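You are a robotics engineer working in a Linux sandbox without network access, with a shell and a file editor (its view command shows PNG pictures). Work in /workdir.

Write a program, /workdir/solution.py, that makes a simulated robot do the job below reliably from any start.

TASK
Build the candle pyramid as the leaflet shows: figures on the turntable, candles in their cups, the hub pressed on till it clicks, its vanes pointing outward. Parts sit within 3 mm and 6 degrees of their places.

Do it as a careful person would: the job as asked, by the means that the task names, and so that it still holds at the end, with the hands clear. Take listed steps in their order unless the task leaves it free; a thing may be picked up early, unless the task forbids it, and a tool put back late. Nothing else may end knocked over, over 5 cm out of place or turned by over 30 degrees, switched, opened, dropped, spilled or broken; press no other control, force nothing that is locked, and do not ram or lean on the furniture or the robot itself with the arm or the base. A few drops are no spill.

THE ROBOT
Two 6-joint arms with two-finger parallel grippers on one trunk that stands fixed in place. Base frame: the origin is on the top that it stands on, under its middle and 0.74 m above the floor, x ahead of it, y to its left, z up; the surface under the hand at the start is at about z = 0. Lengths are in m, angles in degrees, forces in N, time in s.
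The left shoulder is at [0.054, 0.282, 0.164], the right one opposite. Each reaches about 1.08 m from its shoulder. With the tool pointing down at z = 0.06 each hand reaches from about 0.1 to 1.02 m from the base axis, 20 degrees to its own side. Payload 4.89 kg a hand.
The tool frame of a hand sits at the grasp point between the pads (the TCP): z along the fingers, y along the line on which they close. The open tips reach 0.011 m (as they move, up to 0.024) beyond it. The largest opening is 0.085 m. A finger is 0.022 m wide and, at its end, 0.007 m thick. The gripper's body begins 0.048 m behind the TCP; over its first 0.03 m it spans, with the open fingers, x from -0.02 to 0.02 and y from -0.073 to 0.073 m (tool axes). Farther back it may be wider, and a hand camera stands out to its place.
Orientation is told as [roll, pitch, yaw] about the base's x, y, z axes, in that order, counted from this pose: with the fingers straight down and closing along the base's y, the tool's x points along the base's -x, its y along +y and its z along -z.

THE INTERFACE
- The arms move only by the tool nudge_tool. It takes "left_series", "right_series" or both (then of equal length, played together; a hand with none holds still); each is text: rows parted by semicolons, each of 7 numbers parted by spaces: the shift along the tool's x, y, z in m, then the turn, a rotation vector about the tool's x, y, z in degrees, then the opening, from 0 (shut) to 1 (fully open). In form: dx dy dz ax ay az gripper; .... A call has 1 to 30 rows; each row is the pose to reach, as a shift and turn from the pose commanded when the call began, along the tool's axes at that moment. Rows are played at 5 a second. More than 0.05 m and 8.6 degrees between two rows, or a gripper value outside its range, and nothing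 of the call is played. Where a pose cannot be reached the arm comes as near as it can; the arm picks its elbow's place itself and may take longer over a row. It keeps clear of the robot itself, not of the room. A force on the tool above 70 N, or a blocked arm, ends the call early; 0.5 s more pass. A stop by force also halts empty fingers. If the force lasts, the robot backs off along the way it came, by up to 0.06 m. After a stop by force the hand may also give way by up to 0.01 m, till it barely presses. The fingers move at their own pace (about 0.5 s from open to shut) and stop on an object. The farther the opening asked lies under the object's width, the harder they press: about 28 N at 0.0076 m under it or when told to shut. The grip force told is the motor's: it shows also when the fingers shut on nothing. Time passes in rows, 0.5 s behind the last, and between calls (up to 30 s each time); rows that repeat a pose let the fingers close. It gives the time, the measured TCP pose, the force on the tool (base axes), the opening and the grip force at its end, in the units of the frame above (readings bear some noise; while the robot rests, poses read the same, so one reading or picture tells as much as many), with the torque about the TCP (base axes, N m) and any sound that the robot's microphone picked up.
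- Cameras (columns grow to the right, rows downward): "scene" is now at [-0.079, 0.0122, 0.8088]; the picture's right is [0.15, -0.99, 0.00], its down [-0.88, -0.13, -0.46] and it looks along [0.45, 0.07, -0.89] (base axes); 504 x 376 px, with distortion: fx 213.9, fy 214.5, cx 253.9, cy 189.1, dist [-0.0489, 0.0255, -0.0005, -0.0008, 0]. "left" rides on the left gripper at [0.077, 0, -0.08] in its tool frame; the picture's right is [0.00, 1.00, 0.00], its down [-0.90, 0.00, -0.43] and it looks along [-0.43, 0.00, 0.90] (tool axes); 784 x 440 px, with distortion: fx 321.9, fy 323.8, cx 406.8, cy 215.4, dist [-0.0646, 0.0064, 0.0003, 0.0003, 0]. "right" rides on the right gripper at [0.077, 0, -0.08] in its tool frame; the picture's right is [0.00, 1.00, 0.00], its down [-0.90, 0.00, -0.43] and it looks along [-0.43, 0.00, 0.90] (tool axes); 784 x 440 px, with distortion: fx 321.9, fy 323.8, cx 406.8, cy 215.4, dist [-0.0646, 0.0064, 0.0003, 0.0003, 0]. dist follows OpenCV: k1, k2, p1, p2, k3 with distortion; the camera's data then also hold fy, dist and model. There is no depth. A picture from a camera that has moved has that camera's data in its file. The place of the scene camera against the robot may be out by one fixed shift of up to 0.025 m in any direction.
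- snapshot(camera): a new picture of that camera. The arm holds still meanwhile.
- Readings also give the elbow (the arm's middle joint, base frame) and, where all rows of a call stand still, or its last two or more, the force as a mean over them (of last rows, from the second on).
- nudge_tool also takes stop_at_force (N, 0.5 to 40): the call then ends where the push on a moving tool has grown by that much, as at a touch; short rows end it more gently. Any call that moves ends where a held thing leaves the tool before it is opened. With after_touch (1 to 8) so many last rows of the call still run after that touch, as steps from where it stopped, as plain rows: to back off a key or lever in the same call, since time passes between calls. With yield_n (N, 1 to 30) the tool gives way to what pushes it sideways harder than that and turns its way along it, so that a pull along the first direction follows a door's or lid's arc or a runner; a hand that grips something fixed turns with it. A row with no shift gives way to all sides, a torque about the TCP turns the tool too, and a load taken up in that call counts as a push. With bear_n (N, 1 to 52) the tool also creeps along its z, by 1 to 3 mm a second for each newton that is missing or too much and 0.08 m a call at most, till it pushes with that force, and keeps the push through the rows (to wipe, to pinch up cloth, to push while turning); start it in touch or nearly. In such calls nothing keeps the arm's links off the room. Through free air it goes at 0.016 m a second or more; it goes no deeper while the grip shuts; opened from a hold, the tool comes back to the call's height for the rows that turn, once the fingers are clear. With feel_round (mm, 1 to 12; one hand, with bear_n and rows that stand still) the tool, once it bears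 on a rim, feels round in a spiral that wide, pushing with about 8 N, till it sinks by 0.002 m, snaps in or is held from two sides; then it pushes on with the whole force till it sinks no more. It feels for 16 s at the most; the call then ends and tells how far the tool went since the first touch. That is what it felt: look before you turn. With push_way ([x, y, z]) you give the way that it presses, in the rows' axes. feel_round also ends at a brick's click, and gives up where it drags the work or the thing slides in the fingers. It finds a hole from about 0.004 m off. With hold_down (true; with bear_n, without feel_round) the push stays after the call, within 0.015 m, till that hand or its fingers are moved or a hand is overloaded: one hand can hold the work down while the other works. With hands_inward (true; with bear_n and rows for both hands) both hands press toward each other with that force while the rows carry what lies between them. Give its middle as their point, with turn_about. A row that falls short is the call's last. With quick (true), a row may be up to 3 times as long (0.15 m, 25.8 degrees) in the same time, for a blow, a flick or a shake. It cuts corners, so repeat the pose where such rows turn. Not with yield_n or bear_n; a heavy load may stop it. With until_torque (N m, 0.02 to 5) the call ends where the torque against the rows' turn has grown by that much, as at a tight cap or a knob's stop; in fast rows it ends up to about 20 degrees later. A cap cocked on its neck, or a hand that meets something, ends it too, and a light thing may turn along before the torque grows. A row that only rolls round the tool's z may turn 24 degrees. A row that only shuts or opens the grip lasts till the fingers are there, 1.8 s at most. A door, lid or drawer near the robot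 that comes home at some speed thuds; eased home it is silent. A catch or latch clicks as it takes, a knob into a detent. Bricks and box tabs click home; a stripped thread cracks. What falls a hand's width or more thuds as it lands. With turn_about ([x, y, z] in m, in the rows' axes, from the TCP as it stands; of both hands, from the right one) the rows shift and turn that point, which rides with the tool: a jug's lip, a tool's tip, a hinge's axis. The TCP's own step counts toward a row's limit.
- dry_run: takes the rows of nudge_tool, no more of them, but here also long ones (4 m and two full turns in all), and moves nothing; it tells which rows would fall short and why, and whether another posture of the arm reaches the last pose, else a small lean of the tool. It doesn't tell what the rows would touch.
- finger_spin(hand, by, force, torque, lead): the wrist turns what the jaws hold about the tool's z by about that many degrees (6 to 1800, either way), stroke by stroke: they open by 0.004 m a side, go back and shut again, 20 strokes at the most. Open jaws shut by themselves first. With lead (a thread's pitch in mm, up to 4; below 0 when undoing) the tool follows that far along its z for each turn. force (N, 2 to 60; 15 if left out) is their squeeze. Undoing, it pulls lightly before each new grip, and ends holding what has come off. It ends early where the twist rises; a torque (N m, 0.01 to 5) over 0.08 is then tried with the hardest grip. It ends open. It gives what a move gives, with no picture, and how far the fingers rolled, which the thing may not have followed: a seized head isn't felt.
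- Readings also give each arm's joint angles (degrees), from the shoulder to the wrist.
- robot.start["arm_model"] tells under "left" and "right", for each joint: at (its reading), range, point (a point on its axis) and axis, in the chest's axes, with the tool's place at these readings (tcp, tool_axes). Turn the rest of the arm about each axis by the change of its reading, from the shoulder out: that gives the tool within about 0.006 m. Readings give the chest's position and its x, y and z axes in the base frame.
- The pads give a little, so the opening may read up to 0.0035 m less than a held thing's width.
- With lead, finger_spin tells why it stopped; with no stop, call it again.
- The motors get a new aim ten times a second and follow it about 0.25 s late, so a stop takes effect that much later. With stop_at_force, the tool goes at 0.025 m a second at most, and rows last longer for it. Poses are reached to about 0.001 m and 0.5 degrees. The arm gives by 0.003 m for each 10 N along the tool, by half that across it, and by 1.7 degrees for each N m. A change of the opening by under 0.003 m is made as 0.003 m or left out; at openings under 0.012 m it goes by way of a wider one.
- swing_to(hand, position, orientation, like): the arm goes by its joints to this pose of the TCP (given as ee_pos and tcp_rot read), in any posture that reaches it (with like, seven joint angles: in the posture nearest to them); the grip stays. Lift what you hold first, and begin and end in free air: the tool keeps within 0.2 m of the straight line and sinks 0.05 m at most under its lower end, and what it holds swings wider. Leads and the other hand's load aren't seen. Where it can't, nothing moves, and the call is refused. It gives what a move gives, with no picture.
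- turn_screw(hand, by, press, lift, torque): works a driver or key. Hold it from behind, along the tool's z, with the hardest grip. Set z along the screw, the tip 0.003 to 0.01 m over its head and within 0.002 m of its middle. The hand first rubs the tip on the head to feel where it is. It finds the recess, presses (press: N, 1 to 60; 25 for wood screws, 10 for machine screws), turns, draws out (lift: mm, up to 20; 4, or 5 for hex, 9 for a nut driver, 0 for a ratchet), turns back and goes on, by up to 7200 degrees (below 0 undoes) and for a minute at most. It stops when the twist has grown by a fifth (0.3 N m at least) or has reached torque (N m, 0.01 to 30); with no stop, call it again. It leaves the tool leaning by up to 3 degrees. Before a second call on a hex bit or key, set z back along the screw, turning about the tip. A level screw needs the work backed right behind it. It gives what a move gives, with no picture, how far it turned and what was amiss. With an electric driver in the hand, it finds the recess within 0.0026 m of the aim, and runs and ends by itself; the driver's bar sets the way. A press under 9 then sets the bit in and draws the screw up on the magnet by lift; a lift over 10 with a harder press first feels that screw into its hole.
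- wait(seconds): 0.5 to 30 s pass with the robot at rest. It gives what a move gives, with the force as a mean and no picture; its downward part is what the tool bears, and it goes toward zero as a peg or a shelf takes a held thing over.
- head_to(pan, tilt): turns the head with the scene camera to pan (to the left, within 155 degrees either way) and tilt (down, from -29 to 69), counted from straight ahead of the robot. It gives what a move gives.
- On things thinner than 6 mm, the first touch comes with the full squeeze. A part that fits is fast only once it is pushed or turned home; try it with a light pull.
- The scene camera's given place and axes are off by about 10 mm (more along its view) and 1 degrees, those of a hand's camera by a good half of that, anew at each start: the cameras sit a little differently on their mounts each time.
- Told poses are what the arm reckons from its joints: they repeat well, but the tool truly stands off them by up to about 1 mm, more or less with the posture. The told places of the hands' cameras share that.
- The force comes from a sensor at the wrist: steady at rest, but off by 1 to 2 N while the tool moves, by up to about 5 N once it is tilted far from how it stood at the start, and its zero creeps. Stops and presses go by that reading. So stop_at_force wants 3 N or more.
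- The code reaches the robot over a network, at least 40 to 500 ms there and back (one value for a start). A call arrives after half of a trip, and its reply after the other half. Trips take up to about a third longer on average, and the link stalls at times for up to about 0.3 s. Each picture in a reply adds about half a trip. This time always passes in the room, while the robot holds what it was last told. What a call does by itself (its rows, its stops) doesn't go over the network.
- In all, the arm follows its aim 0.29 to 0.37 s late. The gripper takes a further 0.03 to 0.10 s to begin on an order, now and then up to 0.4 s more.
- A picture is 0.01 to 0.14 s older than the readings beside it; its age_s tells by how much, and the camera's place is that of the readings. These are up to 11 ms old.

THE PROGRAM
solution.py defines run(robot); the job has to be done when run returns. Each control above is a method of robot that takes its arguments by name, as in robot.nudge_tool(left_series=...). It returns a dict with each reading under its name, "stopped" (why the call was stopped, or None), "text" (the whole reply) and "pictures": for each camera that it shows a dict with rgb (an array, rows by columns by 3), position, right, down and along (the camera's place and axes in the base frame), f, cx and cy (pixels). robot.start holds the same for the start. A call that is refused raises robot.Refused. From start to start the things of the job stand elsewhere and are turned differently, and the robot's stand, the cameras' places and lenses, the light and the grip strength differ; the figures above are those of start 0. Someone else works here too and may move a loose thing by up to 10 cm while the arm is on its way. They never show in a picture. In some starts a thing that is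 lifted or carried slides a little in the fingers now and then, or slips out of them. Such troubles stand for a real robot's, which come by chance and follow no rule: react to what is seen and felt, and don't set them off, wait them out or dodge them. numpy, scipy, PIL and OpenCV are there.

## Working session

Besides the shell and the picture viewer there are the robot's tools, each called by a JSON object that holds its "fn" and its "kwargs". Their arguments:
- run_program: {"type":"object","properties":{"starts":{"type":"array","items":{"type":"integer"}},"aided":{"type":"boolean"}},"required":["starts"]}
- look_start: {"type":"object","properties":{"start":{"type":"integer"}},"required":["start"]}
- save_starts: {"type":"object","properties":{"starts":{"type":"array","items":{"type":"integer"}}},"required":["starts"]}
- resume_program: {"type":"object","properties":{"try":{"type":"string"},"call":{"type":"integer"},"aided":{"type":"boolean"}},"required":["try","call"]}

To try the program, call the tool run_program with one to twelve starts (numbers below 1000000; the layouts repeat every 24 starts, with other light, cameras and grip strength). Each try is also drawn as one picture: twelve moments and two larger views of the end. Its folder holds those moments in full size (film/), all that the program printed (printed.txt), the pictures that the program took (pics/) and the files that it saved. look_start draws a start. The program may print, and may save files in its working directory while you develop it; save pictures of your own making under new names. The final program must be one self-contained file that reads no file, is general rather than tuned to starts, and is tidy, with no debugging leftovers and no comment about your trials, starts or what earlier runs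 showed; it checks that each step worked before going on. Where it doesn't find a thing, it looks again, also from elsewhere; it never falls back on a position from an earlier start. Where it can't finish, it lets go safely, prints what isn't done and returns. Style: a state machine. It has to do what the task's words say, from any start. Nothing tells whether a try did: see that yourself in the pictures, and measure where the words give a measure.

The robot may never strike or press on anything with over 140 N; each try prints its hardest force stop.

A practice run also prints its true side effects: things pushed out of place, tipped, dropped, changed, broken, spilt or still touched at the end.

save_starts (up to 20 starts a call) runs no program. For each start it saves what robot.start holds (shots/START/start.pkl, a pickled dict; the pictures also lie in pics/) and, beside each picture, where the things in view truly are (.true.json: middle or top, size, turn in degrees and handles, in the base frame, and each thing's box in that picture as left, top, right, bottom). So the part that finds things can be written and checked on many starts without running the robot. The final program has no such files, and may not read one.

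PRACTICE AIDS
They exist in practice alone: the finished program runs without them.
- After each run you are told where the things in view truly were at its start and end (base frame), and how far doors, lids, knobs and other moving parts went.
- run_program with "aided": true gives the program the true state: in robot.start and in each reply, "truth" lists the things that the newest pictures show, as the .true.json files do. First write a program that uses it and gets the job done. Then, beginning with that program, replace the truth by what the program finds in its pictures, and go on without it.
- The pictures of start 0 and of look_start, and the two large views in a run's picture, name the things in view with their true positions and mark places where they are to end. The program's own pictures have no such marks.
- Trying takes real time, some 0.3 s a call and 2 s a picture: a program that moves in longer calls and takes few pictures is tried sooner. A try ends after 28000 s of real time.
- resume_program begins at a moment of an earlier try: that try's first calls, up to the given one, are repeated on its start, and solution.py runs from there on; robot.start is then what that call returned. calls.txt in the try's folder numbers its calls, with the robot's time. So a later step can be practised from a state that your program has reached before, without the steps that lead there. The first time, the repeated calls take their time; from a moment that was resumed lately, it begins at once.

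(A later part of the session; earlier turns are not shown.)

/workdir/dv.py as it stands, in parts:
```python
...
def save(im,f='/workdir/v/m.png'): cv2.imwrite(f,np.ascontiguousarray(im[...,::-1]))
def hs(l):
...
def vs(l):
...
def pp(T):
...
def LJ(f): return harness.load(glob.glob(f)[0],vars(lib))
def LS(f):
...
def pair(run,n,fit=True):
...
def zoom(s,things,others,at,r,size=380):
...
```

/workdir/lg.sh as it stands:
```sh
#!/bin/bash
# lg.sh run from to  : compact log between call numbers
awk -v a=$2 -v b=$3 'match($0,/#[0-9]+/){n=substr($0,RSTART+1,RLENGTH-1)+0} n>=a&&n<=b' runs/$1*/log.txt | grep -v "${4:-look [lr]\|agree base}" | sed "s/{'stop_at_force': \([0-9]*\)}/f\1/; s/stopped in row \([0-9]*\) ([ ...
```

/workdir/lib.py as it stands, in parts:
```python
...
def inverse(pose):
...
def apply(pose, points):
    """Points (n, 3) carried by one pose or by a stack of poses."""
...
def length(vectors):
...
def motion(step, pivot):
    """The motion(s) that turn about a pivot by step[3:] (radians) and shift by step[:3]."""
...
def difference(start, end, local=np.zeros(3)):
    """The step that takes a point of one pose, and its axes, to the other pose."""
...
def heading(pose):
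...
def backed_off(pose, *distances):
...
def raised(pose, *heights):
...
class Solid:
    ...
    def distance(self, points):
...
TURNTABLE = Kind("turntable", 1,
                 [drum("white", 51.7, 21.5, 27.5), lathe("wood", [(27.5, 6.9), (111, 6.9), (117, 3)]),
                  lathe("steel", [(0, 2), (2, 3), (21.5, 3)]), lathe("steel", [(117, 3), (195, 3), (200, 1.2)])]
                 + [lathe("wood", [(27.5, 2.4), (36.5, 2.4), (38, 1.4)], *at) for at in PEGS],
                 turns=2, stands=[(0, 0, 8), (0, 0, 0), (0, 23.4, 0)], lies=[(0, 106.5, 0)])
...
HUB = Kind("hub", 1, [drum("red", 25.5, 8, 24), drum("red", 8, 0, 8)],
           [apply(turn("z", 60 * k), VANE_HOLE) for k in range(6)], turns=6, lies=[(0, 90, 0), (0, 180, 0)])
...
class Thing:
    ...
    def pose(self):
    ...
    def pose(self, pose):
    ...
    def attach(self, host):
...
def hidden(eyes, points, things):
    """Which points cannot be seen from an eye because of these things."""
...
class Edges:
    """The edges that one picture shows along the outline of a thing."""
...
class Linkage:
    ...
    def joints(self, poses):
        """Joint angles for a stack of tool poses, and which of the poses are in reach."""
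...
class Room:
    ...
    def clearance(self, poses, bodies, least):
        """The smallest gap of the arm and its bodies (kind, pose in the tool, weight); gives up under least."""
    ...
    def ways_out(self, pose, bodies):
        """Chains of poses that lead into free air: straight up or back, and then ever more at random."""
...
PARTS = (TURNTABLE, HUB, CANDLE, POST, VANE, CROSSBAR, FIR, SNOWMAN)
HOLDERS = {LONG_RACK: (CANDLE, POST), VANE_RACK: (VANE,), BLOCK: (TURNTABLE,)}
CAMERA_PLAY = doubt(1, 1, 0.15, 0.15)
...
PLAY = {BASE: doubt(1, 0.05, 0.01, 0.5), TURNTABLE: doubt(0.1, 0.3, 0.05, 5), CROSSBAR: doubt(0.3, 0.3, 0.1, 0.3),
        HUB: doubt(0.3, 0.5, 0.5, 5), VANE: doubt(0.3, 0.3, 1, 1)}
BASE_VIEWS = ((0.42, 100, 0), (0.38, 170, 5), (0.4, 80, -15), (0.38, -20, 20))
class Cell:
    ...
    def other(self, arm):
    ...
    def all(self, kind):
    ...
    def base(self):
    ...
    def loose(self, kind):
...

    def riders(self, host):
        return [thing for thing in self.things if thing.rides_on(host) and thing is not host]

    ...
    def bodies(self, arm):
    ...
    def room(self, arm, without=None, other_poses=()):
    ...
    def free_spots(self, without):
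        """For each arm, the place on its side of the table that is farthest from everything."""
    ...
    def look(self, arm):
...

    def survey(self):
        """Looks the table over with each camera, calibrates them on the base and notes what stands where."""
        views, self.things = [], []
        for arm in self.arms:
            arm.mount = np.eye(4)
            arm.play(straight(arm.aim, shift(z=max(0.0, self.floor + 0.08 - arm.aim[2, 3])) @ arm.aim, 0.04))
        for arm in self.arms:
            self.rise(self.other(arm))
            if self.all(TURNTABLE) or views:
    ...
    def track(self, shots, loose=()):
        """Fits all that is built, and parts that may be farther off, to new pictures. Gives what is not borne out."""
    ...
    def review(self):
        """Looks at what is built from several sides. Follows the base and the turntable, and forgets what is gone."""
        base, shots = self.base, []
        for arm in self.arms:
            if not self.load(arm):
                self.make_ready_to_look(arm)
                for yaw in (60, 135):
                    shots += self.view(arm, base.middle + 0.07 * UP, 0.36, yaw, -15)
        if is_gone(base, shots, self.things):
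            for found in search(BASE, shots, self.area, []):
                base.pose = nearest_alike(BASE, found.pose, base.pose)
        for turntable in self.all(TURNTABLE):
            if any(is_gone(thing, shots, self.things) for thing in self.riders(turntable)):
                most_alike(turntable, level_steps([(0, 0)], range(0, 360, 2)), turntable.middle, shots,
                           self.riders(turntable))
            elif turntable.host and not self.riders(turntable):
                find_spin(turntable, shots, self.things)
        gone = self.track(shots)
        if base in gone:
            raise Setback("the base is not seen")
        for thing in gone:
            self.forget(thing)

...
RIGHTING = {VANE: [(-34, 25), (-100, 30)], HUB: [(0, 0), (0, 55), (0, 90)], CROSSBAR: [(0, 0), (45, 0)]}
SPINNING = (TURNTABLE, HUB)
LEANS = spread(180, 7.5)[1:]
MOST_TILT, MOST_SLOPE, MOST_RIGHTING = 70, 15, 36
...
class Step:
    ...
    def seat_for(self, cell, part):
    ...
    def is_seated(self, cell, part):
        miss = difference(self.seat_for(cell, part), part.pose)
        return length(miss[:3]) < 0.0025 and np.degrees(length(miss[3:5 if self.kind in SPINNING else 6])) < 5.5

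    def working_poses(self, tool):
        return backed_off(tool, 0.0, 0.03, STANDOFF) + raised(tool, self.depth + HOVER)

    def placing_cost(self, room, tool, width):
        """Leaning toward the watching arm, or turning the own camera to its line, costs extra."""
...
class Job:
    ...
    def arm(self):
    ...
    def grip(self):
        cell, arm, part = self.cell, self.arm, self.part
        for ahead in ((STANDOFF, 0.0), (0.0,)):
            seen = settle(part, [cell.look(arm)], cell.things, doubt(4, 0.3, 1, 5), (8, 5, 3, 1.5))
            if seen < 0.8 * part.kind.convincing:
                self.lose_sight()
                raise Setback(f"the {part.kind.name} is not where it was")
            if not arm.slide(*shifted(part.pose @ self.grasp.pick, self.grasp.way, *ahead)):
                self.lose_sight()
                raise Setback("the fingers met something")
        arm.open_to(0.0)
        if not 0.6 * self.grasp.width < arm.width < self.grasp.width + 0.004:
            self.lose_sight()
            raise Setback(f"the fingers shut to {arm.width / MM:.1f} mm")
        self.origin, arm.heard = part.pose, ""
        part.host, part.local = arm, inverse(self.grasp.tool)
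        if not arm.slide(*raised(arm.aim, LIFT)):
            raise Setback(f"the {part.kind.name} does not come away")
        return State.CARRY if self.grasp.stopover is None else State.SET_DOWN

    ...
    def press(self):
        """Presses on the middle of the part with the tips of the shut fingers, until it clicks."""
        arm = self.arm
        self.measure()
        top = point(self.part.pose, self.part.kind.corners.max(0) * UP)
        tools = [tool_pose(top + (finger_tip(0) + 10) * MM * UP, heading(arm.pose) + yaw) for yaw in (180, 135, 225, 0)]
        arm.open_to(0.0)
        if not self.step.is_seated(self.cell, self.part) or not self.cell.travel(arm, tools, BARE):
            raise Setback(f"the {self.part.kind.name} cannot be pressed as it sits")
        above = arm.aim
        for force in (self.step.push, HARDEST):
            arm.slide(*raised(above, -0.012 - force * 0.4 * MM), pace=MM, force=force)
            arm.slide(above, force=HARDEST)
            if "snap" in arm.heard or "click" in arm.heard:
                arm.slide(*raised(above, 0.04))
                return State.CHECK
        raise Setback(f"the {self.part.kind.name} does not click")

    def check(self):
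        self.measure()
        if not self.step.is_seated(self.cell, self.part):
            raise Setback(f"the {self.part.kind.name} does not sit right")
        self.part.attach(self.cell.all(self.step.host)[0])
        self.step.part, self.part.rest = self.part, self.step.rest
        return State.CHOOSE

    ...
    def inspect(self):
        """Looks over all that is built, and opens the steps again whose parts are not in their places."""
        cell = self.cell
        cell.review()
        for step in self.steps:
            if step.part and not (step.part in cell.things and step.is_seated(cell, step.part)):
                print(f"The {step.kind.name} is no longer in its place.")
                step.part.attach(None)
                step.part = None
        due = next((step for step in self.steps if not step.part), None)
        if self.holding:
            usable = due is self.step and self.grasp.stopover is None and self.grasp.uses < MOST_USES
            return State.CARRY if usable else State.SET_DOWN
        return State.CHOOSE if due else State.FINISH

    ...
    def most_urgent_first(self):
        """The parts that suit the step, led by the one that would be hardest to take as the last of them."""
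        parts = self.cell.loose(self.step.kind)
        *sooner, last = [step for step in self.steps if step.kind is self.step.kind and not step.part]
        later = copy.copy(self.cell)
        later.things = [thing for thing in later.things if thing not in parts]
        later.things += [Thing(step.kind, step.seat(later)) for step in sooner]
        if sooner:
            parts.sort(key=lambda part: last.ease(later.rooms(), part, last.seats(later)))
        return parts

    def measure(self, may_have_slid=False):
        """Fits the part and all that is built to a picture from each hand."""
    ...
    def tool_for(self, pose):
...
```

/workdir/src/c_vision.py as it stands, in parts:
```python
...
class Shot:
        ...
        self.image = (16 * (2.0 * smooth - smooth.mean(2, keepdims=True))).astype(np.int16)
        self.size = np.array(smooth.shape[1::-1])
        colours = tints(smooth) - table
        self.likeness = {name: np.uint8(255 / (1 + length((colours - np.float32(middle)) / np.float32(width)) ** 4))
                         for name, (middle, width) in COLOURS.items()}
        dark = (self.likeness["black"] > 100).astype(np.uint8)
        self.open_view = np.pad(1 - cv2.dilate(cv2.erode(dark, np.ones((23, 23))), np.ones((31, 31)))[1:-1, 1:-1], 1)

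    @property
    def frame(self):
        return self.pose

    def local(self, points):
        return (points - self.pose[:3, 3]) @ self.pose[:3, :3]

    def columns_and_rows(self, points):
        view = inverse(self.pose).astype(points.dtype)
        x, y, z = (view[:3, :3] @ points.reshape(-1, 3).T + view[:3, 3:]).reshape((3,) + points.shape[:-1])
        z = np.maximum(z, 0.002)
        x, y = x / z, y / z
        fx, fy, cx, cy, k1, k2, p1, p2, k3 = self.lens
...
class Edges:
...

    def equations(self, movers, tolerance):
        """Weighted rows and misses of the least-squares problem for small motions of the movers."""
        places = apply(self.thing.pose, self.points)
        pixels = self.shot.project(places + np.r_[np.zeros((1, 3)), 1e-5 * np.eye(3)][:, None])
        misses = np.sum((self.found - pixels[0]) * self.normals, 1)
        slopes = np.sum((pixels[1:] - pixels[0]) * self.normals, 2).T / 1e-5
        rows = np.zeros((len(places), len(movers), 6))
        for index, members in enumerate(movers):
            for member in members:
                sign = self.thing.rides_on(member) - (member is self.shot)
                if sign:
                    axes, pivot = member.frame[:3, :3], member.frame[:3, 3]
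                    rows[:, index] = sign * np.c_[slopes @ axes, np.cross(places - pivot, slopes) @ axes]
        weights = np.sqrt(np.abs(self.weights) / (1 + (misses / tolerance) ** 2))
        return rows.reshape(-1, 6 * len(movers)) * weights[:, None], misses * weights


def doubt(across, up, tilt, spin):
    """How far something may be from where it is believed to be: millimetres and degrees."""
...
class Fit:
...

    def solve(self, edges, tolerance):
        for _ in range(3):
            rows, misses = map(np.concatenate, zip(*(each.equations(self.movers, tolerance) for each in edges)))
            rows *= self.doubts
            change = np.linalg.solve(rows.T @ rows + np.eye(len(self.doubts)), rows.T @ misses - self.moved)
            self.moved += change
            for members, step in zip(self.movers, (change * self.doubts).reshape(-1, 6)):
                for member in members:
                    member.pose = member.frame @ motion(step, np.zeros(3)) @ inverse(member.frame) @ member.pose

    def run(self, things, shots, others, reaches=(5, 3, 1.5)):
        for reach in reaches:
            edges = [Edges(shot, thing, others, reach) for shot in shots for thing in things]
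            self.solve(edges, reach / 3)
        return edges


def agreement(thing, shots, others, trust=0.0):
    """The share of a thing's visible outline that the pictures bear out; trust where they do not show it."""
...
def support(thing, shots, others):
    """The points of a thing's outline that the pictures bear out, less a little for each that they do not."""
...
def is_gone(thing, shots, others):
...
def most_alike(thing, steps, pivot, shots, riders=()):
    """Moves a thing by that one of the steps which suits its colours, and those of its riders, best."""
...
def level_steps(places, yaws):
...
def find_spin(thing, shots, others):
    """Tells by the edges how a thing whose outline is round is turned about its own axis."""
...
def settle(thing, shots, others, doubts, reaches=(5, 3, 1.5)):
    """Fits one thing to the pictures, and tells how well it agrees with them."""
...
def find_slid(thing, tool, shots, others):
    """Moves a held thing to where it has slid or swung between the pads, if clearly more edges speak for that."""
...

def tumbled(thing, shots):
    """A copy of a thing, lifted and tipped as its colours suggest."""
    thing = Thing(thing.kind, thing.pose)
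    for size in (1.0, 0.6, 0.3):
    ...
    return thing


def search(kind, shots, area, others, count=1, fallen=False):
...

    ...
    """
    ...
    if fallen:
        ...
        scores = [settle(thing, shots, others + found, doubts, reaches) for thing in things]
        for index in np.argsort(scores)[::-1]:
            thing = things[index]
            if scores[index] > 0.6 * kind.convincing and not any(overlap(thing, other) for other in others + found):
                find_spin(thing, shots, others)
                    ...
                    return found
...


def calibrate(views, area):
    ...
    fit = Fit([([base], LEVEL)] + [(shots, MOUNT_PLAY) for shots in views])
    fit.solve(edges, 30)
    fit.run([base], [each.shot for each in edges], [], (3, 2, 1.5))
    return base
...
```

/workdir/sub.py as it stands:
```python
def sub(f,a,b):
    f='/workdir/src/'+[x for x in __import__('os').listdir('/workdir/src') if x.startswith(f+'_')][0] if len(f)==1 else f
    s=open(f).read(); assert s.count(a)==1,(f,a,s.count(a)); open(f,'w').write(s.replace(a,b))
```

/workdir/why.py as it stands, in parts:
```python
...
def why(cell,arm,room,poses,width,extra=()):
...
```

```bash
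cd /workdir && export OMP_NUM_THREADS=1 && ./lg.sh 029_start84 431 466 "agree base" | head -50; ./lg.sh 029_start87 117 121 xx; ./lg.sh 029_start87 136 160 xx;  cat > t.py <<'E'
from dv import *
ims=[]
for f in sorted(glob.glob('runs/029_start84/shot_04[34]*.pkl'))[-3:]:
    s=LS(f); ims.append(zoom(s,[],[],np.array([.123,-.185,.015]),0.07))
for f in sorted(glob.glob('runs/029_start87/shot_01[1256]*.pkl')):
    s=LS(f); print(f,[(t['centre']) for t in s.truth if 'fir' in t['name']])
save(hs(ims))
E
python t.py
```

```text
#431 look l [400.4 40.3 304.0] yaw 45.1 tilt 165.0 off aim [-0.3  0.4  0.2]
CHOOSE #431 hub real 1061 cpu 115
SEEK #431 hub real 1061 cpu 115
#433 l 22r  t887.1 [0.4817, 0.2391, 0.5803] F [-0.2, 0.5, -0.5] w 0.0852   
#435 r 15r  t891.1 [0.1141, -0.2698, 0.2578] F [-0.8, -0.1, -1.2] w 0.0852   
#436 look r [114.1 -268.8 257.9] yaw 179.9 tilt 160.0 off aim [ 0.2 -0.9  1. ]
#438 r 18r  t895.8 [0.1076, -0.2804, 0.2567] F [-1.5, -0.2, -0.9] w 0.0852   
#439 look r [107.4 -279.3 256.9] yaw -70.0 tilt 164.6 off aim [-0.1 -0.1  0.1]
#441 r 18r  t901.4 [0.0797, -0.1865, 0.166] F [-0.9, -0.2, 0.1] w 0.0852   
#442 look r [79.5 -185.6 165.8] yaw -179.7 tilt 175.1 off aim [-0.7 -0.4  0.5]
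#444 r 19r  t906.3 [0.125, -0.1906, 0.1716] F [-1.5, -0.2, -0.4] w 0.0852   
#445 look r [125.0 -189.3 171.6] yaw -65.0 tilt 170.2 off aim [-0.4  0.2 -0.1]
#447 r 30r  t913.5 [0.1408, -0.1487, 0.1659] F [-1.1, -1.0, -0.5] w 0.0852   
#448 r 4r  t915.0 [0.1418, -0.1469, 0.1655] F [-1.3, -0.3, -0.6] w 0.0852   
#449 look r [141.5 -145.7 165.7] yaw 64.9 tilt 174.8 off aim [-0.1  0.3  0.3]
EXAMINED hub [123.3 -184.9 34.9] yaw -132.2 tilt 178.7 -> [('[123.1 -184.6 33.0] yaw -167.4 tilt 179.0', array([ 180.,    1., -167.]))]
APPROACH #449 hub real 1093 cpu 118
#451 r 19r  t921.0 [0.4506, -0.352, 0.579] F [-1.1, 0.0, -0.5] w 0.0852   
#452 r 5r  t952.9 [0.4506, -0.3519, 0.579] F [-0.8, -0.1, -0.7] w 0.0744   
#454 r 30r  t960.6 [0.2272, -0.2101, 0.5177] F [-1.6, -1.0, 0.5] w 0.0744   
#455 r 30r  t967.2 [0.0558, -0.1651, 0.3036] F [-2.2, -1.1, 2.1] w 0.0744   
#456 r 16r  t971.1 [0.055, -0.1646, 0.0571] F [-2.1, -1.5, 1.7] w 0.0744   
GRIP #456 hub real 1367 cpu 307
#457 look r [55.1 -163.5 56.7] yaw -19.2 tilt 119.4 off aim [ 0.2  0.1 -0.7]
agree hub 0.89 [121.7 -185.0 33.3] yaw -168.6 tilt 178.6
#458 r 17r f8 t975.5 [0.1119, -0.183, 0.0233] F [-2.3, -1.3, 2.0] w 0.0744   
#459 look r [111.8 -181.7 23.4] yaw -19.2 tilt 119.0 off aim [-0.1 -0.   0.2]
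agree hub 0.79 [121.6 -185.0 34.2] yaw -170.3 tilt 178.6
#460 r 3r f8 t977.0 [0.1118, -0.1823, 0.024] F [-2.2, -1.3, 2.2] w 0.0744   
#461 r 5r  t978.9 [0.1118, -0.1823, 0.0241] F [-2.4, -1.4, 2.0] w 0.0523   
#462 r 9r f8 t981.4 [0.1116, -0.1826, 0.0539] F [-2.3, -1.4, 1.6] w 0.0523   
SET_DOWN #462 hub real 1381 cpu 307
#463 r 5r f4 t983.1 [0.1117, -0.1823, 0.0397] F [-2.4, -1.2, 1.5] w 0.0523   
#464 r 27r f4 t987.3 [0.112, -0.1819, 0.0242] F [-2.2, -1.3, 2.6] w 0.0523 FSTOP 18 
#465 r 5r  t989.2 [0.112, -0.1819, 0.0242] F [-2.3, -1.5, 1.9] w 0.06   
#466 r 17r f8 t993.3 [0.0539, -0.1616, 0.0575] F [-2.1, -1.7, 1.4] w 0.06   
CHOOSE #466 hub real 1394 cpu 307
SEEK #466 hub real 1394 cpu 307
#117 l 23r  t248.6 [0.4128, 0.1293, 0.0947] F [0.2, 1.0, -0.4] w 0.0504   
GRIP #117 fir real 294 cpu 49
#118 look l [413.6 129.7 94.6] yaw -179.1 tilt 157.7 off aim [-0.5  0.2 -0.7]
agree fir 0.77 [447.7 130.1 0.1] yaw -14.0 tilt 0.2
#119 l 18r f8 t253.4 [0.4408, 0.1302, 0.0305] F [0.2, 1.3, -0.3] w 0.0504   
#120 look l [441.6 130.6 30.1] yaw -178.6 tilt 157.3 off aim [ 0.5  0.5 -0.6]
agree fir 0.00 [447.8 132.1 0.1] yaw -13.9 tilt 0.2
PRINT GRIP: the fir is not where it was
RECOVER #120 fir real 299 cpu 49
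#121 l 17r f8 t257.9 [0.4138, 0.1294, 0.0951] F [0.7, 1.5, -1.1] w 0.0504   
INSPECT #121 fir real 302 cpu 49
#137 l 5r  t286.2 [0.3897, 0.0297, 0.3037] F [-1.1, -0.8, -0.8] w 0.0853   
#138 look l [390.1 30.2 303.4] yaw 45.1 tilt 164.9 off aim [-0.1 -0.2 -0.3]
CHOOSE #138 fir real 327 cpu 51
SEEK #138 fir real 327 cpu 51
#140 l 22r  t292.6 [0.4575, 0.1316, 0.2569] F [-1.7, -1.7, 0.7] w 0.0853   
#141 look l [458.1 132.0 256.8] yaw 179.8 tilt 160.3 off aim [-0.2 -0.2 -0. ]
#143 l 18r  t297.7 [0.4742, 0.2051, 0.2448] F [-0.3, 0.2, 0.2] w 0.0853   
#144 look l [474.5 205.2 244.7] yaw 70.1 tilt 179.8 off aim [ 0.  -0.2 -0.2]
#146 l 18r  t303.1 [0.4043, 0.129, 0.1696] F [0.2, 0.7, -0.3] w 0.0853   
#147 look l [404.7 129.3 169.4] yaw -180.0 tilt 174.9 off aim [ 0.1 -0.2 -0.1]
#149 l 19r  t308.4 [0.4655, 0.168, 0.1693] F [-0.6, -0.4, -0.3] w 0.0853   
#150 look l [465.8 168.5 169.2] yaw 64.9 tilt 175.1 off aim [-0.3 -0.2 -0.3]
#152 l 30r  t316.0 [0.4653, 0.0926, 0.1694] F [-0.5, -0.1, 0.1] w 0.0853   
#153 l 4r  t317.6 [0.4652, 0.0902, 0.1695] F [0.0, 0.1, -0.5] w 0.0853   
#154 look l [465.9 90.6 169.5] yaw -64.9 tilt 175.1 off aim [-0.2  0.3  0.1]
EXAMINED fir [447.6 129.6 -1.0] yaw 19.9 tilt 0.6 -> [('[447.6 129.5 -0.5] yaw -3.7 tilt 0.3', array([-0., -0., -4.]))]
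APPROACH #154 fir real 362 cpu 53
#156 l 19r  t323.2 [0.4797, 0.2392, 0.5803] F [-0.5, -0.1, -0.5] w 0.0853   
#157 l 5r  t345.1 [0.4797, 0.2391, 0.5803] F [-0.7, -0.3, -0.5] w 0.0504   
#159 l 22r  t350.6 [0.4138, 0.1322, 0.095] F [0.2, 1.4, -0.6] w 0.0504   
GRIP #159 fir real 406 cpu 73
#160 look l [414.4 132.5 94.7] yaw 176.2 tilt 157.6 off aim [0.2 0.3 0. ]
agree fir 0.01 [448.1 129.4 -0.6] yaw -3.6 tilt 0.3
PRINT GRIP: the fir is not where it was
RECOVER #160 fir real 407 cpu 73
runs/029_start87/shot_0110.pkl [[0.447, 0.13, 0.028]]
runs/029_start87/shot_0118.pkl [[0.447, 0.13, 0.028]]
runs/029_start87/shot_0120.pkl [[0.447, 0.13, 0.028]]
runs/029_start87/shot_0126.pkl [[0.447, 0.13, 0.028]]
runs/029_start87/shot_0129.pkl [[0.447, 0.13, 0.028]]
runs/029_start87/shot_0150.pkl [[0.447, 0.13, 0.028]]
runs/029_start87/shot_0154.pkl [[0.447, 0.13, 0.028]]
runs/029_start87/shot_0160.pkl [[0.453, 0.101, 0.028]]
runs/029_start87/shot_0167.pkl [[0.453, 0.101, 0.028]]
```

View /workdir/v/m.png

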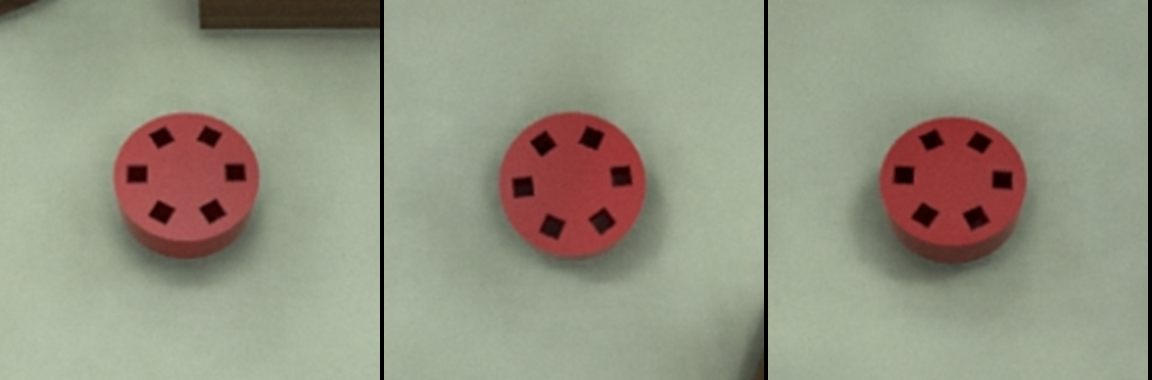

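```bash
cd /workdir && export OMP_NUM_THREADS=1 && cat > t.py <<'E'
from dv import *
s=LS('runs/029_start87/shot_0120.pkl'); j=s.job; c=j.cell
e=Edges(s,j.part,[],2); print(len(e.points),len(Edges(s,j.part,c.things,2).points))
for t in c.things:
    h=hidden(s.pose[:3,3],apply(j.part.pose,e.points),[t]).sum()
    if h: print(t.kind.name,pp(t.pose),h)
print(pp(s.pose))
save(s.rgb[::-1,::-1])
E
python t.py; grep -n "PRINT" runs/029_start90/log.txt | head -8; ./lg.sh 029_start90 478 525 | head -60
```

```text
195 10
candle [385.9 130.6 7.4] yaw 12.0 tilt 0.9 185
long rack [385.9 130.6 0.0] yaw 90.2 tilt 0.0 21
[344.0 132.5 75.8] yaw 90.8 tilt 132.0
93:PRINT GRIP: the snowman is not where it was
671:PRINT CHECK: the vane does not sit right
703:PRINT CARRY: the right arm was held up: stopped in row 19 (right hand): the held thing left the tool; the commanded pose is now the measured one
706:PRINT The vane has slipped out.
759:PRINT LINE_UP: the vane does not line up
783:PRINT LINE_UP: the vane does not line up
807:PRINT LINE_UP: the vane does not line up
867:PRINT LINE_UP: the vane does not line up
#478 r 17r  t1014.7 [0.3119, -0.1947, 0.105] F [0.1, -0.9, -1.0] w 0.0301   
GRIP #478 vane real 1250 cpu 131
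agree vane 0.85 [236.2 -201.6 16.7] yaw 0.0 tilt 15.3
#480 r 17r f8 t1019.1 [0.2693, -0.1984, 0.0503] F [0.5, -0.7, -0.7] w 0.0301   
agree vane 0.80 [235.6 -202.0 16.7] yaw 0.4 tilt 16.0
#482 r 3r f8 t1020.7 [0.2684, -0.1975, 0.0502] F [0.2, -1.2, -0.4] w 0.0301   
#483 r 5r  t1022.7 [0.2684, -0.1975, 0.0501] F [0.2, -0.9, -0.2] w 0.008   
#484 r 9r f8 t1025.2 [0.2686, -0.1981, 0.08] F [0.2, -0.4, -1.3] w 0.008   
CARRY #484 vane real 1262 cpu 131
#486 r 30r  t1032.6 [0.2916, -0.1044, 0.2887] F [0.5, -0.7, -0.3] w 0.008   
#487 r 21r  t1037.5 [0.217, -0.0719, 0.2963] F [1.0, 0.0, 0.1] w 0.008   
#489 l 30r  t1045.1 [0.325, -0.0818, 0.318] F [-2.4, -0.3, -2.1] w 0.0851   
LINE_UP #489 vane real 1286 cpu 132
agree vane 0.77 [238.4 -60.3 255.7] yaw -148.9 tilt 0.3
off seat [-0.74 -0.99 38.44] [-0.4  0.1 -0.6] change [-0.   0.4 -0.8] [-0.2  0.2  0.3]
#492 r 8r f4 t1048.9 [0.2175, -0.071, 0.2733] F [0.9, -0.1, 0.7] w 0.008   
agree vane 0.70 [239.0 -59.4 232.8] yaw -148.5 tilt 0.3
off seat [-0.25  0.22 15.47] [-0.2 -0.5 -0.2] change [-0.   0.2 -0.1] [-0.5  0.1 -0.1]
ENTER #494 vane real 1298 cpu 135
#495 r 10r f4 t1053.2 [0.2176, -0.0711, 0.2669] F [0.8, 0.1, 0.1] w 0.008   
INSERT #495 vane real 1302 cpu 135
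#496 r 15r f4 t1056.5 [0.2182, -0.0713, 0.2579] F [0.8, -0.4, 1.3] w 0.008 FSTOP 13 
agree vane 0.64 [239.5 -59.1 217.6] yaw -147.7 tilt 1.0
off seat [ 1.42 -1.67  0.13] [0.3 0.6 7.4] change [ 0.3  0.2 -0.2] [ 0.9 -0.3 -0.5]
RELEASE #498 vane real 1311 cpu 136
#499 r 5r  t1059.6 [0.2182, -0.0713, 0.2579] F [0.9, -0.4, 0.7] w 0.0157   
#500 r 17r f8 t1063.8 [0.1959, -0.0869, 0.3225] F [1.1, -0.6, -0.2] w 0.0157   
CHECK #500 vane real 1320 cpu 136
agree vane 0.80 [238.3 -58.6 217.3] yaw -147.7 tilt 4.3
off seat [0.12 0.08 0.19] [ 3.5 -1.   4.5] change [-1.2  0.5 -0.3] [ 3.6 -1.6  0.1]
PRINT CHECK: the vane does not sit right
RECOVER #502 vane real 1324 cpu 137
INSPECT #502 vane real 1324 cpu 137
#504 l 30r  t1072.1 [0.4798, 0.2398, 0.5799] F [0.3, 0.5, -0.5] w 0.0851   
#506 r 30r  t1079.2 [0.4497, -0.3482, 0.5803] F [0.7, -0.2, -0.1] w 0.0157   
#507 r 2r  t1080.4 [0.4498, -0.3481, 0.5802] F [0.7, 0.0, -0.3] w 0.0157   
#508 r 5r  t1082.5 [0.4498, -0.3482, 0.5802] F [0.9, 0.0, -0.5] w 0.0847   
#510 r 14r  t1086.3 [0.1835, -0.1696, 0.3035] F [1.2, -0.4, 0.0] w 0.0847   
#513 r 14r  t1090.4 [0.3514, -0.1472, 0.3031] F [-0.1, -0.6, -0.3] w 0.0847   
#516 r 22r  t1096.1 [0.45, -0.3502, 0.5801] F [0.7, -0.5, -0.4] w 0.0847   
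#518 l 22r  t1101.5 [0.3595, 0.0389, 0.3039] F [-0.2, 0.6, -0.5] w 0.0851   
#521 l 4r  t1103.5 [0.3519, 0.0479, 0.3036] F [0.3, 0.4, -0.9] w 0.0851   
CHOOSE #522 vane real 1371 cpu 140
APPROACH #522 vane real 1371 cpu 140
#524 l 22r  t1110.8 [0.4803, 0.2398, 0.5801] F [0.0, 0.3, 0.0] w 0.0851   
#525 r 5r  t1116.2 [0.4495, -0.3498, 0.5797] F [0.9, -0.6, -0.5] w 0.0301   
```

View /workdir/v/m.png

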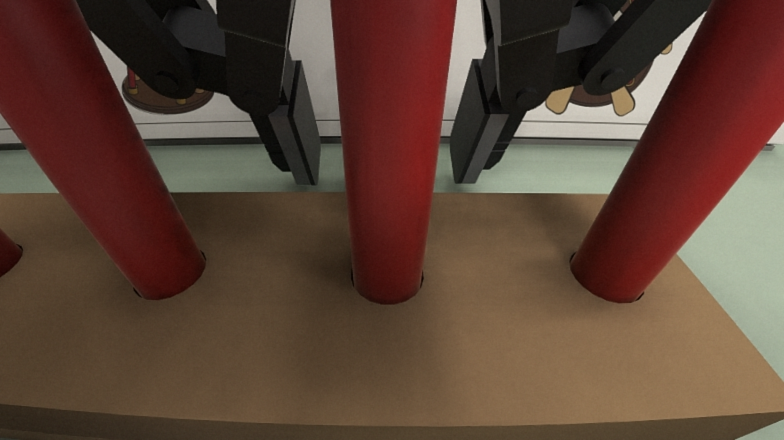

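```bash
cd /workdir && export OMP_NUM_THREADS=1 && cat > t.py <<'E'
from dv import *
rows=[]
for n in (493,497,501):
    j,S=pair('029_start90',n,fit=False); c=j.cell; h=c.all(HUB)[0]; tt=c.all(TURNTABLE)[0]; a=heading(h.pose),heading(tt.pose); c.track(S,[j.part]); print(n,np.round(a,1),round(heading(h.pose),1),round(heading(tt.pose),1),[ (t['name'],t.get('turn',t.get('yaw'))) for t in S[1].truth if t['name'] in('turntable','fan hub')])
    rows.append(vs([zoom(s,[h,j.part],c.things,h.middle,0.04,430) for s in S]))
print(S[1].truth[0])
save(hs(rows))
E
python t.py; for r in runs/029*; do echo $r $(awk '/^[A-Z]/&&!/PRINT|EXAM/{st=$1;k=$3} k=="vane"&&(st=="CHECK")&&/off seat/{gsub(/\[|\]/," "); printf "%s ",$8}' $r/log.txt) "|" $(awk '/^[A-Z]/&&!/PRINT|EXAM/{st=$1;k=$3} k=="vane"&&(st=="INSERT")&&/off seat/{gsub(/\[|\]/," "); printf "%s ",$8}' $r/log.txt); done
```

```text
493 [-148.4   91.7] -148.3 91.7 [('turntable', -88.0)]
497 [-148.3   91.7] -155.2 91.7 [('turntable', -88.0)]
501 [-155.2   91.7] -152.2 91.7 [('turntable', -88.0)]
{'name': 'pyramid base', 'centre': [0.253, -0.049, 0.017], 'size': [0.192, 0.192, 0.034], 'yaw': 93.0, 'tilt': 0, 'foot_top_z': [0.0, 0.034]}
runs/029_start83 -0.2 -0.1 -0. -0.4 0.1 -0. | -0.3 -0. 0.2 -0.5 0.3 -0.2
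runs/029_start84 |
runs/029_start85 -0. -0.4 -0.3 -0.2 -0.1 -0.1 | 0.5 -0.4 -0.7 -0.3 -0.2 -0.1
runs/029_start86 0.1 0.2 -0.1 -0.2 0.3 0.2 | -0.2 0.3 -0. 0.2 -0.2 -0.5
runs/029_start87 -0.4 0.7 0.1 -0.3 0.2 0.5 | -0.4 -0.2 -0.1 0.1 0.2 0.9
runs/029_start88 -0. 0. -0.4 -0.1 -0.1 0.4 | -0.1 0.1 -0.3 -0. 0.1 0.1
runs/029_start89 -0.1 0. -0.2 -0.4 -0.1 -0.4 | -0.3 -0.4 -0.3 0. -0. -0.4
runs/029_start90 4.5 | 7.4
runs/029_start91 -0.4 -0.4 0. 0. 0.1 -0.2 | -0.3 0.4 0.3 0.7 -0. -0.2
runs/029_start93 -0.2 -0.3 -0.3 -0.7 -0.4 -0.7 | 0.3 0. -0. 0.5 0.3 -0.3
```

View /workdir/v/m.png

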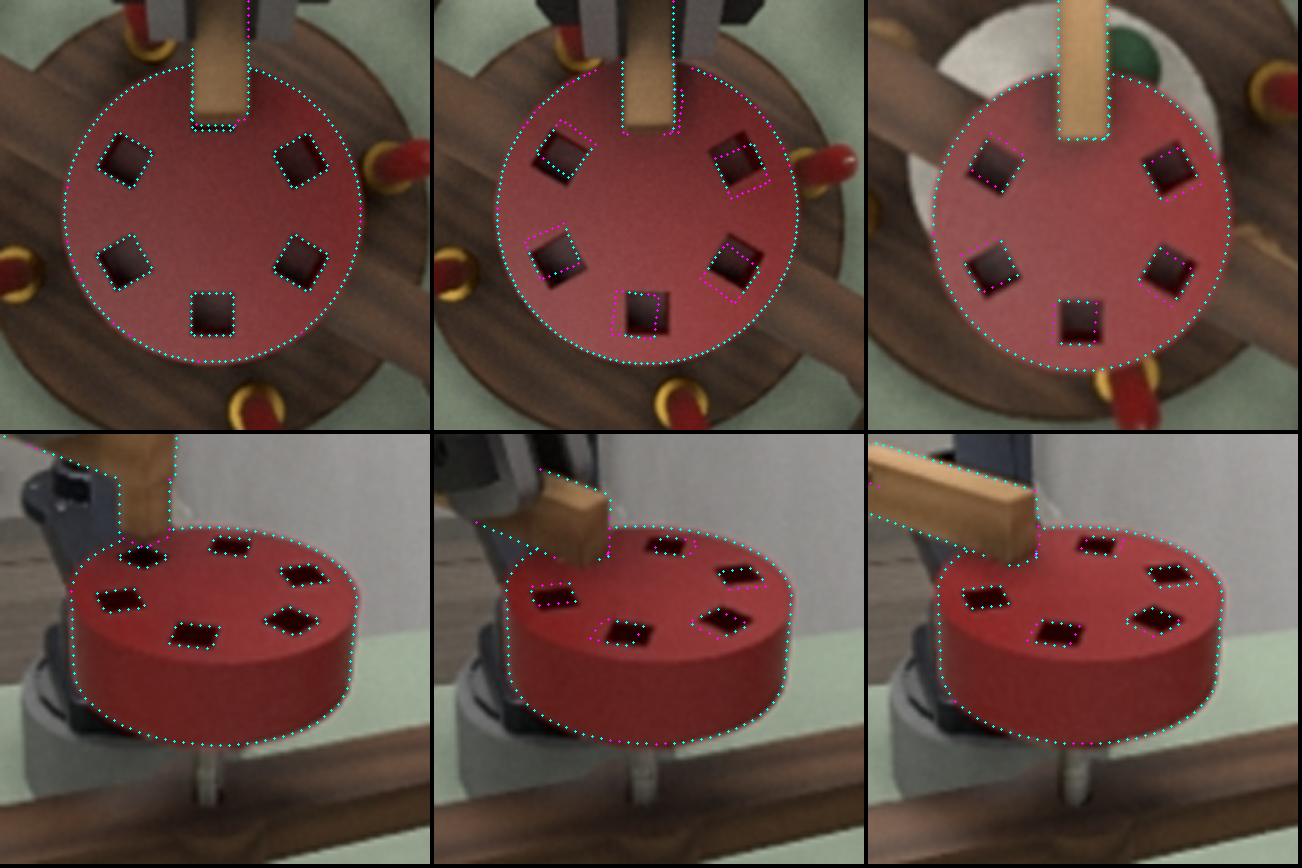

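```bash
cd /workdir && export OMP_NUM_THREADS=1 && python - <<'E'
from sub import sub
sub('c','''    def equations(self, movers, tolerance):
        """Weighted rows and misses of''','''    def equations(self, movers):
        """The rows, misses and weights of''')
sub('c','''        weights = np.sqrt(np.abs(self.weights) / (1 + (misses / tolerance) ** 2))
        return rows.reshape(-1, 6 * len(movers)) * weights[:, None], misses * weights
''','''        return rows.reshape(-1, 6 * len(movers)), misses, np.abs(self.weights)
''')
s=open('src/c_vision.py').read()
a=s.index('    def solve('); b=s.index('    def run(self, things')
s=s[:a]+'''    def solve(self, edges, tolerance):
        rows, misses, weights = map(np.concatenate, zip(*(each.equations(self.movers) for each in edges)))
        rows, change = rows * self.doubts, np.zeros(len(self.doubts))
        for _ in range(3):
            weighted = rows.T * weights / (1 + ((misses - rows @ change) / tolerance) ** 2)
            change = np.linalg.solve(weighted @ rows + np.eye(len(change)), weighted @ misses - self.moved)
        self.moved += change
        for members, step in zip(self.movers, (change * self.doubts).reshape(-1, 6)):
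            for member in members:
                member.pose = member.frame @ motion(step, np.zeros(3)) @ inverse(member.frame) @ member.pose

'''+s[b:]
open('src/c_vision.py','w').write(s)
sub('c','''    fit.solve(edges, 30)
''','''    for tolerance in (30, 10):
        fit.solve(edges, tolerance)
''')
sub('c','''def tumbled(thing''','''def is_borne(thing, others):
    """Whether a thing touches the table or another thing."""
    skin = apply(thing.pose, thing.kind.skin)
    gaps = [solid.distance(apply(inverse(other.pose), skin)).min() for other in others for solid in other.kind.solids]
    return abs(min([skin[:, 2].min(), *gaps])) < 0.003


def tumbled(thing''')
sub('c','''        for index in np.argsort(scores)[::-1]:
            thing = things[index]
            if scores[index] > 0.6 * kind.convincing and''','''        for score, thing in sorted(zip(scores, things), key=lambda find: -find[0] - (fallen and is_borne(find[1], others))):
            if score > 0.6 * kind.convincing and''')
sub('g','HUB: doubt(0.3, 0.5, 0.5, 5)','HUB: doubt(0.3, 0.5, 0.5, 2)')
sub('g','''        for turntable in self.all(TURNTABLE):
            if any(is_gone(thing, shots, self.things) for thing in self.riders(turntable)):
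                most_alike(turntable, level_steps([(0, 0)], range(0, 360, 2)), turntable.middle, shots,
                           self.riders(turntable))
            elif turntable.host and not self.riders(turntable):
                find_spin(turntable, shots, self.things)
        gone = self.track(shots)
''','''        for thing in self.riders(base):
            if thing.kind in SPINNING and not self.riders(thing):
                find_spin(thing, shots, self.things)
            elif any(is_gone(rider, shots, self.things) for rider in self.riders(thing)):
                most_alike(thing, level_steps([(0, 0)], range(0, 360, 2)), thing.middle, shots, self.riders(thing))
        strays = [thing for kind in PARTS for thing in self.loose(kind) if self.is_over_base(thing)]
        gone = self.track(shots, strays) + [thing for thing in strays if is_gone(thing, shots, self.things)]
''')
sub('g','''    def riders(self, host):''','''    def is_over_base(self, thing):
        return length((thing.pose - self.base.pose)[:2, 3]) < 0.09

    def riders(self, host):''')
sub('h','''        miss = difference(self.seat_for(cell, part), part.pose)
        return length(miss[:3]) < 0.0025 and np.degrees(length(miss[3:5 if self.kind in SPINNING else 6])) < 5.5
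''','''        miss = difference(self.seat_for(cell, part), part.pose)
        return length(miss[:3]) < 0.0025 and np.degrees(length(miss[3:5 if self.kind in SPINNING else 6])) < 5.5

    def complete(self, cell, part):
        part.attach(cell.all(self.host)[0])
        self.part, part.rest = part, self.rest
''')
sub('h','SPINNING = (TURNTABLE, HUB)\n','')
sub('g','HOLDERS = {','SPINNING = (TURNTABLE, HUB)\nHOLDERS = {')
sub('j','''        self.part.attach(self.cell.all(self.step.host)[0])
        self.step.part, self.part.rest = self.part, self.step.rest
''','''        self.step.complete(self.cell, self.part)
''')
sub('j','''            if "snap" in arm.heard or "click" in arm.heard:''','''            if self.clicked:''')
sub('j','''    def survey(self):''','''    @property
    def clicked(self):
        return "snap" in self.arm.heard or "click" in self.arm.heard

    def survey(self):''')
sub('j','''                step.part = None
        due =''','''                step.part = None
        if self.step and not self.step.part and self.part in cell.loose(self.step.kind) and cell.all(self.step.host):
            if self.clicked if self.step.push else self.step.is_seated(cell, self.part):
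                self.step.complete(cell, self.part)
        due =''')
sub('j','''            seen = settle(part, [cell.look(arm)], cell.things, doubt(4, 0.3, 1, 5), (8, 5, 3, 1.5))
            if seen < 0.8 * part.kind.convincing:
''','''            shots = [cell.look(arm)]
            settle(part, shots, cell.things, doubt(4, 0.3, 1, 5), (8, 5, 3, 1.5))
            if agreement(part, shots, cell.things, trust=1.5) < 0.8 * part.kind.convincing:
''')
sub('j','''        """The parts that suit the step, led by the one that would be hardest to take as the last of them."""''','''        """The parts that suit the step: first any that is in the way, then the hardest to take as the last of them."""''')
sub('j','''        return parts

''','''        return sorted(parts, key=self.cell.is_over_base, reverse=True)

''')
E
./build.sh; python t.py | head -3; n=$(grep -B30 "PRINT LINE_UP" runs/029_start85/log.txt | grep -o '#[0-9]*' | tail -1 | tr -d '#'); ./lg.sh 029_start85 $((n-22)) $n "look\|agree"
cat > t2.py <<'E'
from dv import *
import why
j=LJ('runs/029_start84/job_0462*'); c=j.cell; a=j.arm; room=c.room(a); B=c.bodies(a)
print(pp(j.grasp.stopover),j.grasp.cost,c.free_spots(j.part))
for g in raised(j.tool_for(j.grasp.stopover),0.04,0.1)+[a.aim]:
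    print(pp(g),room.clearance([g],B,0),np.degrees(a.linkage.joints(g[None])[0]).round(),len(next(room.ways_out(g,B))))
for h in (0.02,.05,.1,.2): print(why.why(c,a,room,raised(a.aim,h),a.width),why.why(c,a,room,backed_off(a.aim,h),a.width))
E
python t2.py
```

```text
493 [-148.4   91.7] -148.3 91.7 [('turntable', -88.0)]
497 [-148.3   91.7] -148.4 91.7 [('turntable', -88.0)]
501 [-155.2   91.7] -148.7 91.9 [('turntable', -88.0)]
#335 r 18r  t874.9 [0.3177, -0.1591, 0.1322] F [1.3, -2.8, -1.2] w 0.0853   
LINE_UP #335 candle real 1013 cpu 134
off seat [-0.36 -0.25 38.16] [-0.8 -0.8  0. ] change [0.1 0.  0. ] [ 1.4 -0.6  1.5]
#338 l 8r f4 t879.9 [0.2813, -0.0387, 0.0913] F [-0.5, 0.6, 0.8] w 0.0135   
off seat [-1.   -0.1  16.29] [ 0.1  8.4 -0. ] change [ 0.9  0.2 -0.8] [-1.4  8.4 -0.7]
#341 l 5r f4 t884.2 [0.2742, -0.0383, 0.0903] F [-0.3, 0.7, 0.5] w 0.0135   
off seat [ 0.77  0.22 16.25] [ 0.1 -5.4  0. ] change [-0.4 -0.   0.2] [-0.2 -5.5 -1. ]
#344 l 5r f4 t888.5 [0.2784, -0.0388, 0.091] F [-1.2, 0.8, 0.7] w 0.0135   
off seat [-1.35 -0.19 16.52] [-0.3  8.8 -0. ] change [ 1.   0.2 -0.7] [0.6 8.9 1.6]
#347 l 5r f4 t892.8 [0.271, -0.0389, 0.0887] F [-0.7, 0.8, 0.9] w 0.0135   
off seat [ 1.99 -0.31 15.87] [  0.4 -11.5   0. ] change [-1.6 -0.3  1.2] [ -1.1 -11.4  -2.4]
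#350 l 6r f4 t897.2 [0.2805, -0.0383, 0.0905] F [-0.8, 0.4, 0.5] w 0.0135   
off seat [-1.62 -0.13 15.65] [-0.4  9.  -0. ] change [ 1.4  0.3 -0.8] [0.2 8.9 1.3]
#353 l 5r f4 t901.6 [0.2729, -0.0389, 0.0898] F [-0.5, 1.1, 0.6] w 0.0135   
off seat [ 1.46 -0.09 16.41] [ 0.6 -9.1  0. ] change [-1.3 -0.3  0.8] [ 1.7 -9.   1.5]
#356 l 5r f4 t905.9 [0.2813, -0.0383, 0.091] F [-1.5, 1.0, 0.9] w 0.0135   
PRINT LINE_UP: the candle does not line up
RECOVER #356 candle real 1060 cpu 142
[331.5 -421.5 25.5] yaw -45.0 tilt 90.0 6.173640160977043 [array([ 0.34, -0.43]), array([0.58, 0.43])]
[342.3 -424.8 56.4] yaw 151.1 tilt 41.4 -0.16521877973548246 [[  4.  76. 108.   5. 131. 139.]] 1
[342.3 -424.8 116.4] yaw 151.1 tilt 41.4 -0.10521877973548246 [[  4.  67. 114.   2. 131. 139.]] 1
[112.0 -181.4 54.0] yaw -20.7 tilt 118.7 0.03 [[ 92.  10. 145. 120. 144. -49.]] 8
(np.float64(0.04473602527239065), 'wr2-things') (np.float64(0.04699730910411343), 'wr2-things')
(np.float64(0.04223373867922482), 'wr2-things') (np.float64(0.048625002244213095), 'wr2-things')
(np.float64(0.03404057069683468), 'wr2-things') (np.float64(0.033579964649910046), 'fore-things')
(np.float64(0.023999087453019624), 'wr2-things') (np.float64(-0.02185167982777613), 'wr1-things')
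```

```bash
cd /workdir && export OMP_NUM_THREADS=1 && grep -c "def is_borne" src/c_vision.py && cat > t.py <<'E'
from dv import *
rows=[]
for n in (336,339,342,345):
    j,S=pair('029_start85',n); c=j.cell; p=j.part; a=(pp(p.pose),round(support(p,S,c.things)),round(agreement(p,S,c.things),2)); im=[zoom(s,[p],c.things,p.middle,0.055,330) for s in S]
    find_slid(p,j.arm.pose,S,c.things); print(n,a,pp(p.pose),round(support(p,S,c.things)),round(agreement(p,S,c.things),2))
    rows.append(vs(im+[zoom(S[0],[p],c.things,p.middle,0.055,330)]))
save(hs(rows))
E
python t.py
```

```text
1
336 ('[285.8 -38.1 54.2] yaw 79.9 tilt 1.1', 107, np.float64(0.75)) [285.8 -38.1 54.2] yaw 79.9 tilt 1.1 107 0.75
339 ('[286.3 -37.6 32.1] yaw 79.9 tilt 0.8', 102, np.float64(0.66)) [286.3 -37.6 32.1] yaw 79.9 tilt 0.8 102 0.66
342 ('[286.9 -37.3 32.3] yaw 81.0 tilt 5.4', 105, np.float64(0.67)) [286.9 -37.3 32.3] yaw 81.0 tilt 5.4 105 0.67
345 ('[286.7 -37.5 32.1] yaw 81.0 tilt 2.6', 100, np.float64(0.73)) [284.8 -37.7 32.5] yaw 81.3 tilt 8.8 108 0.67
```

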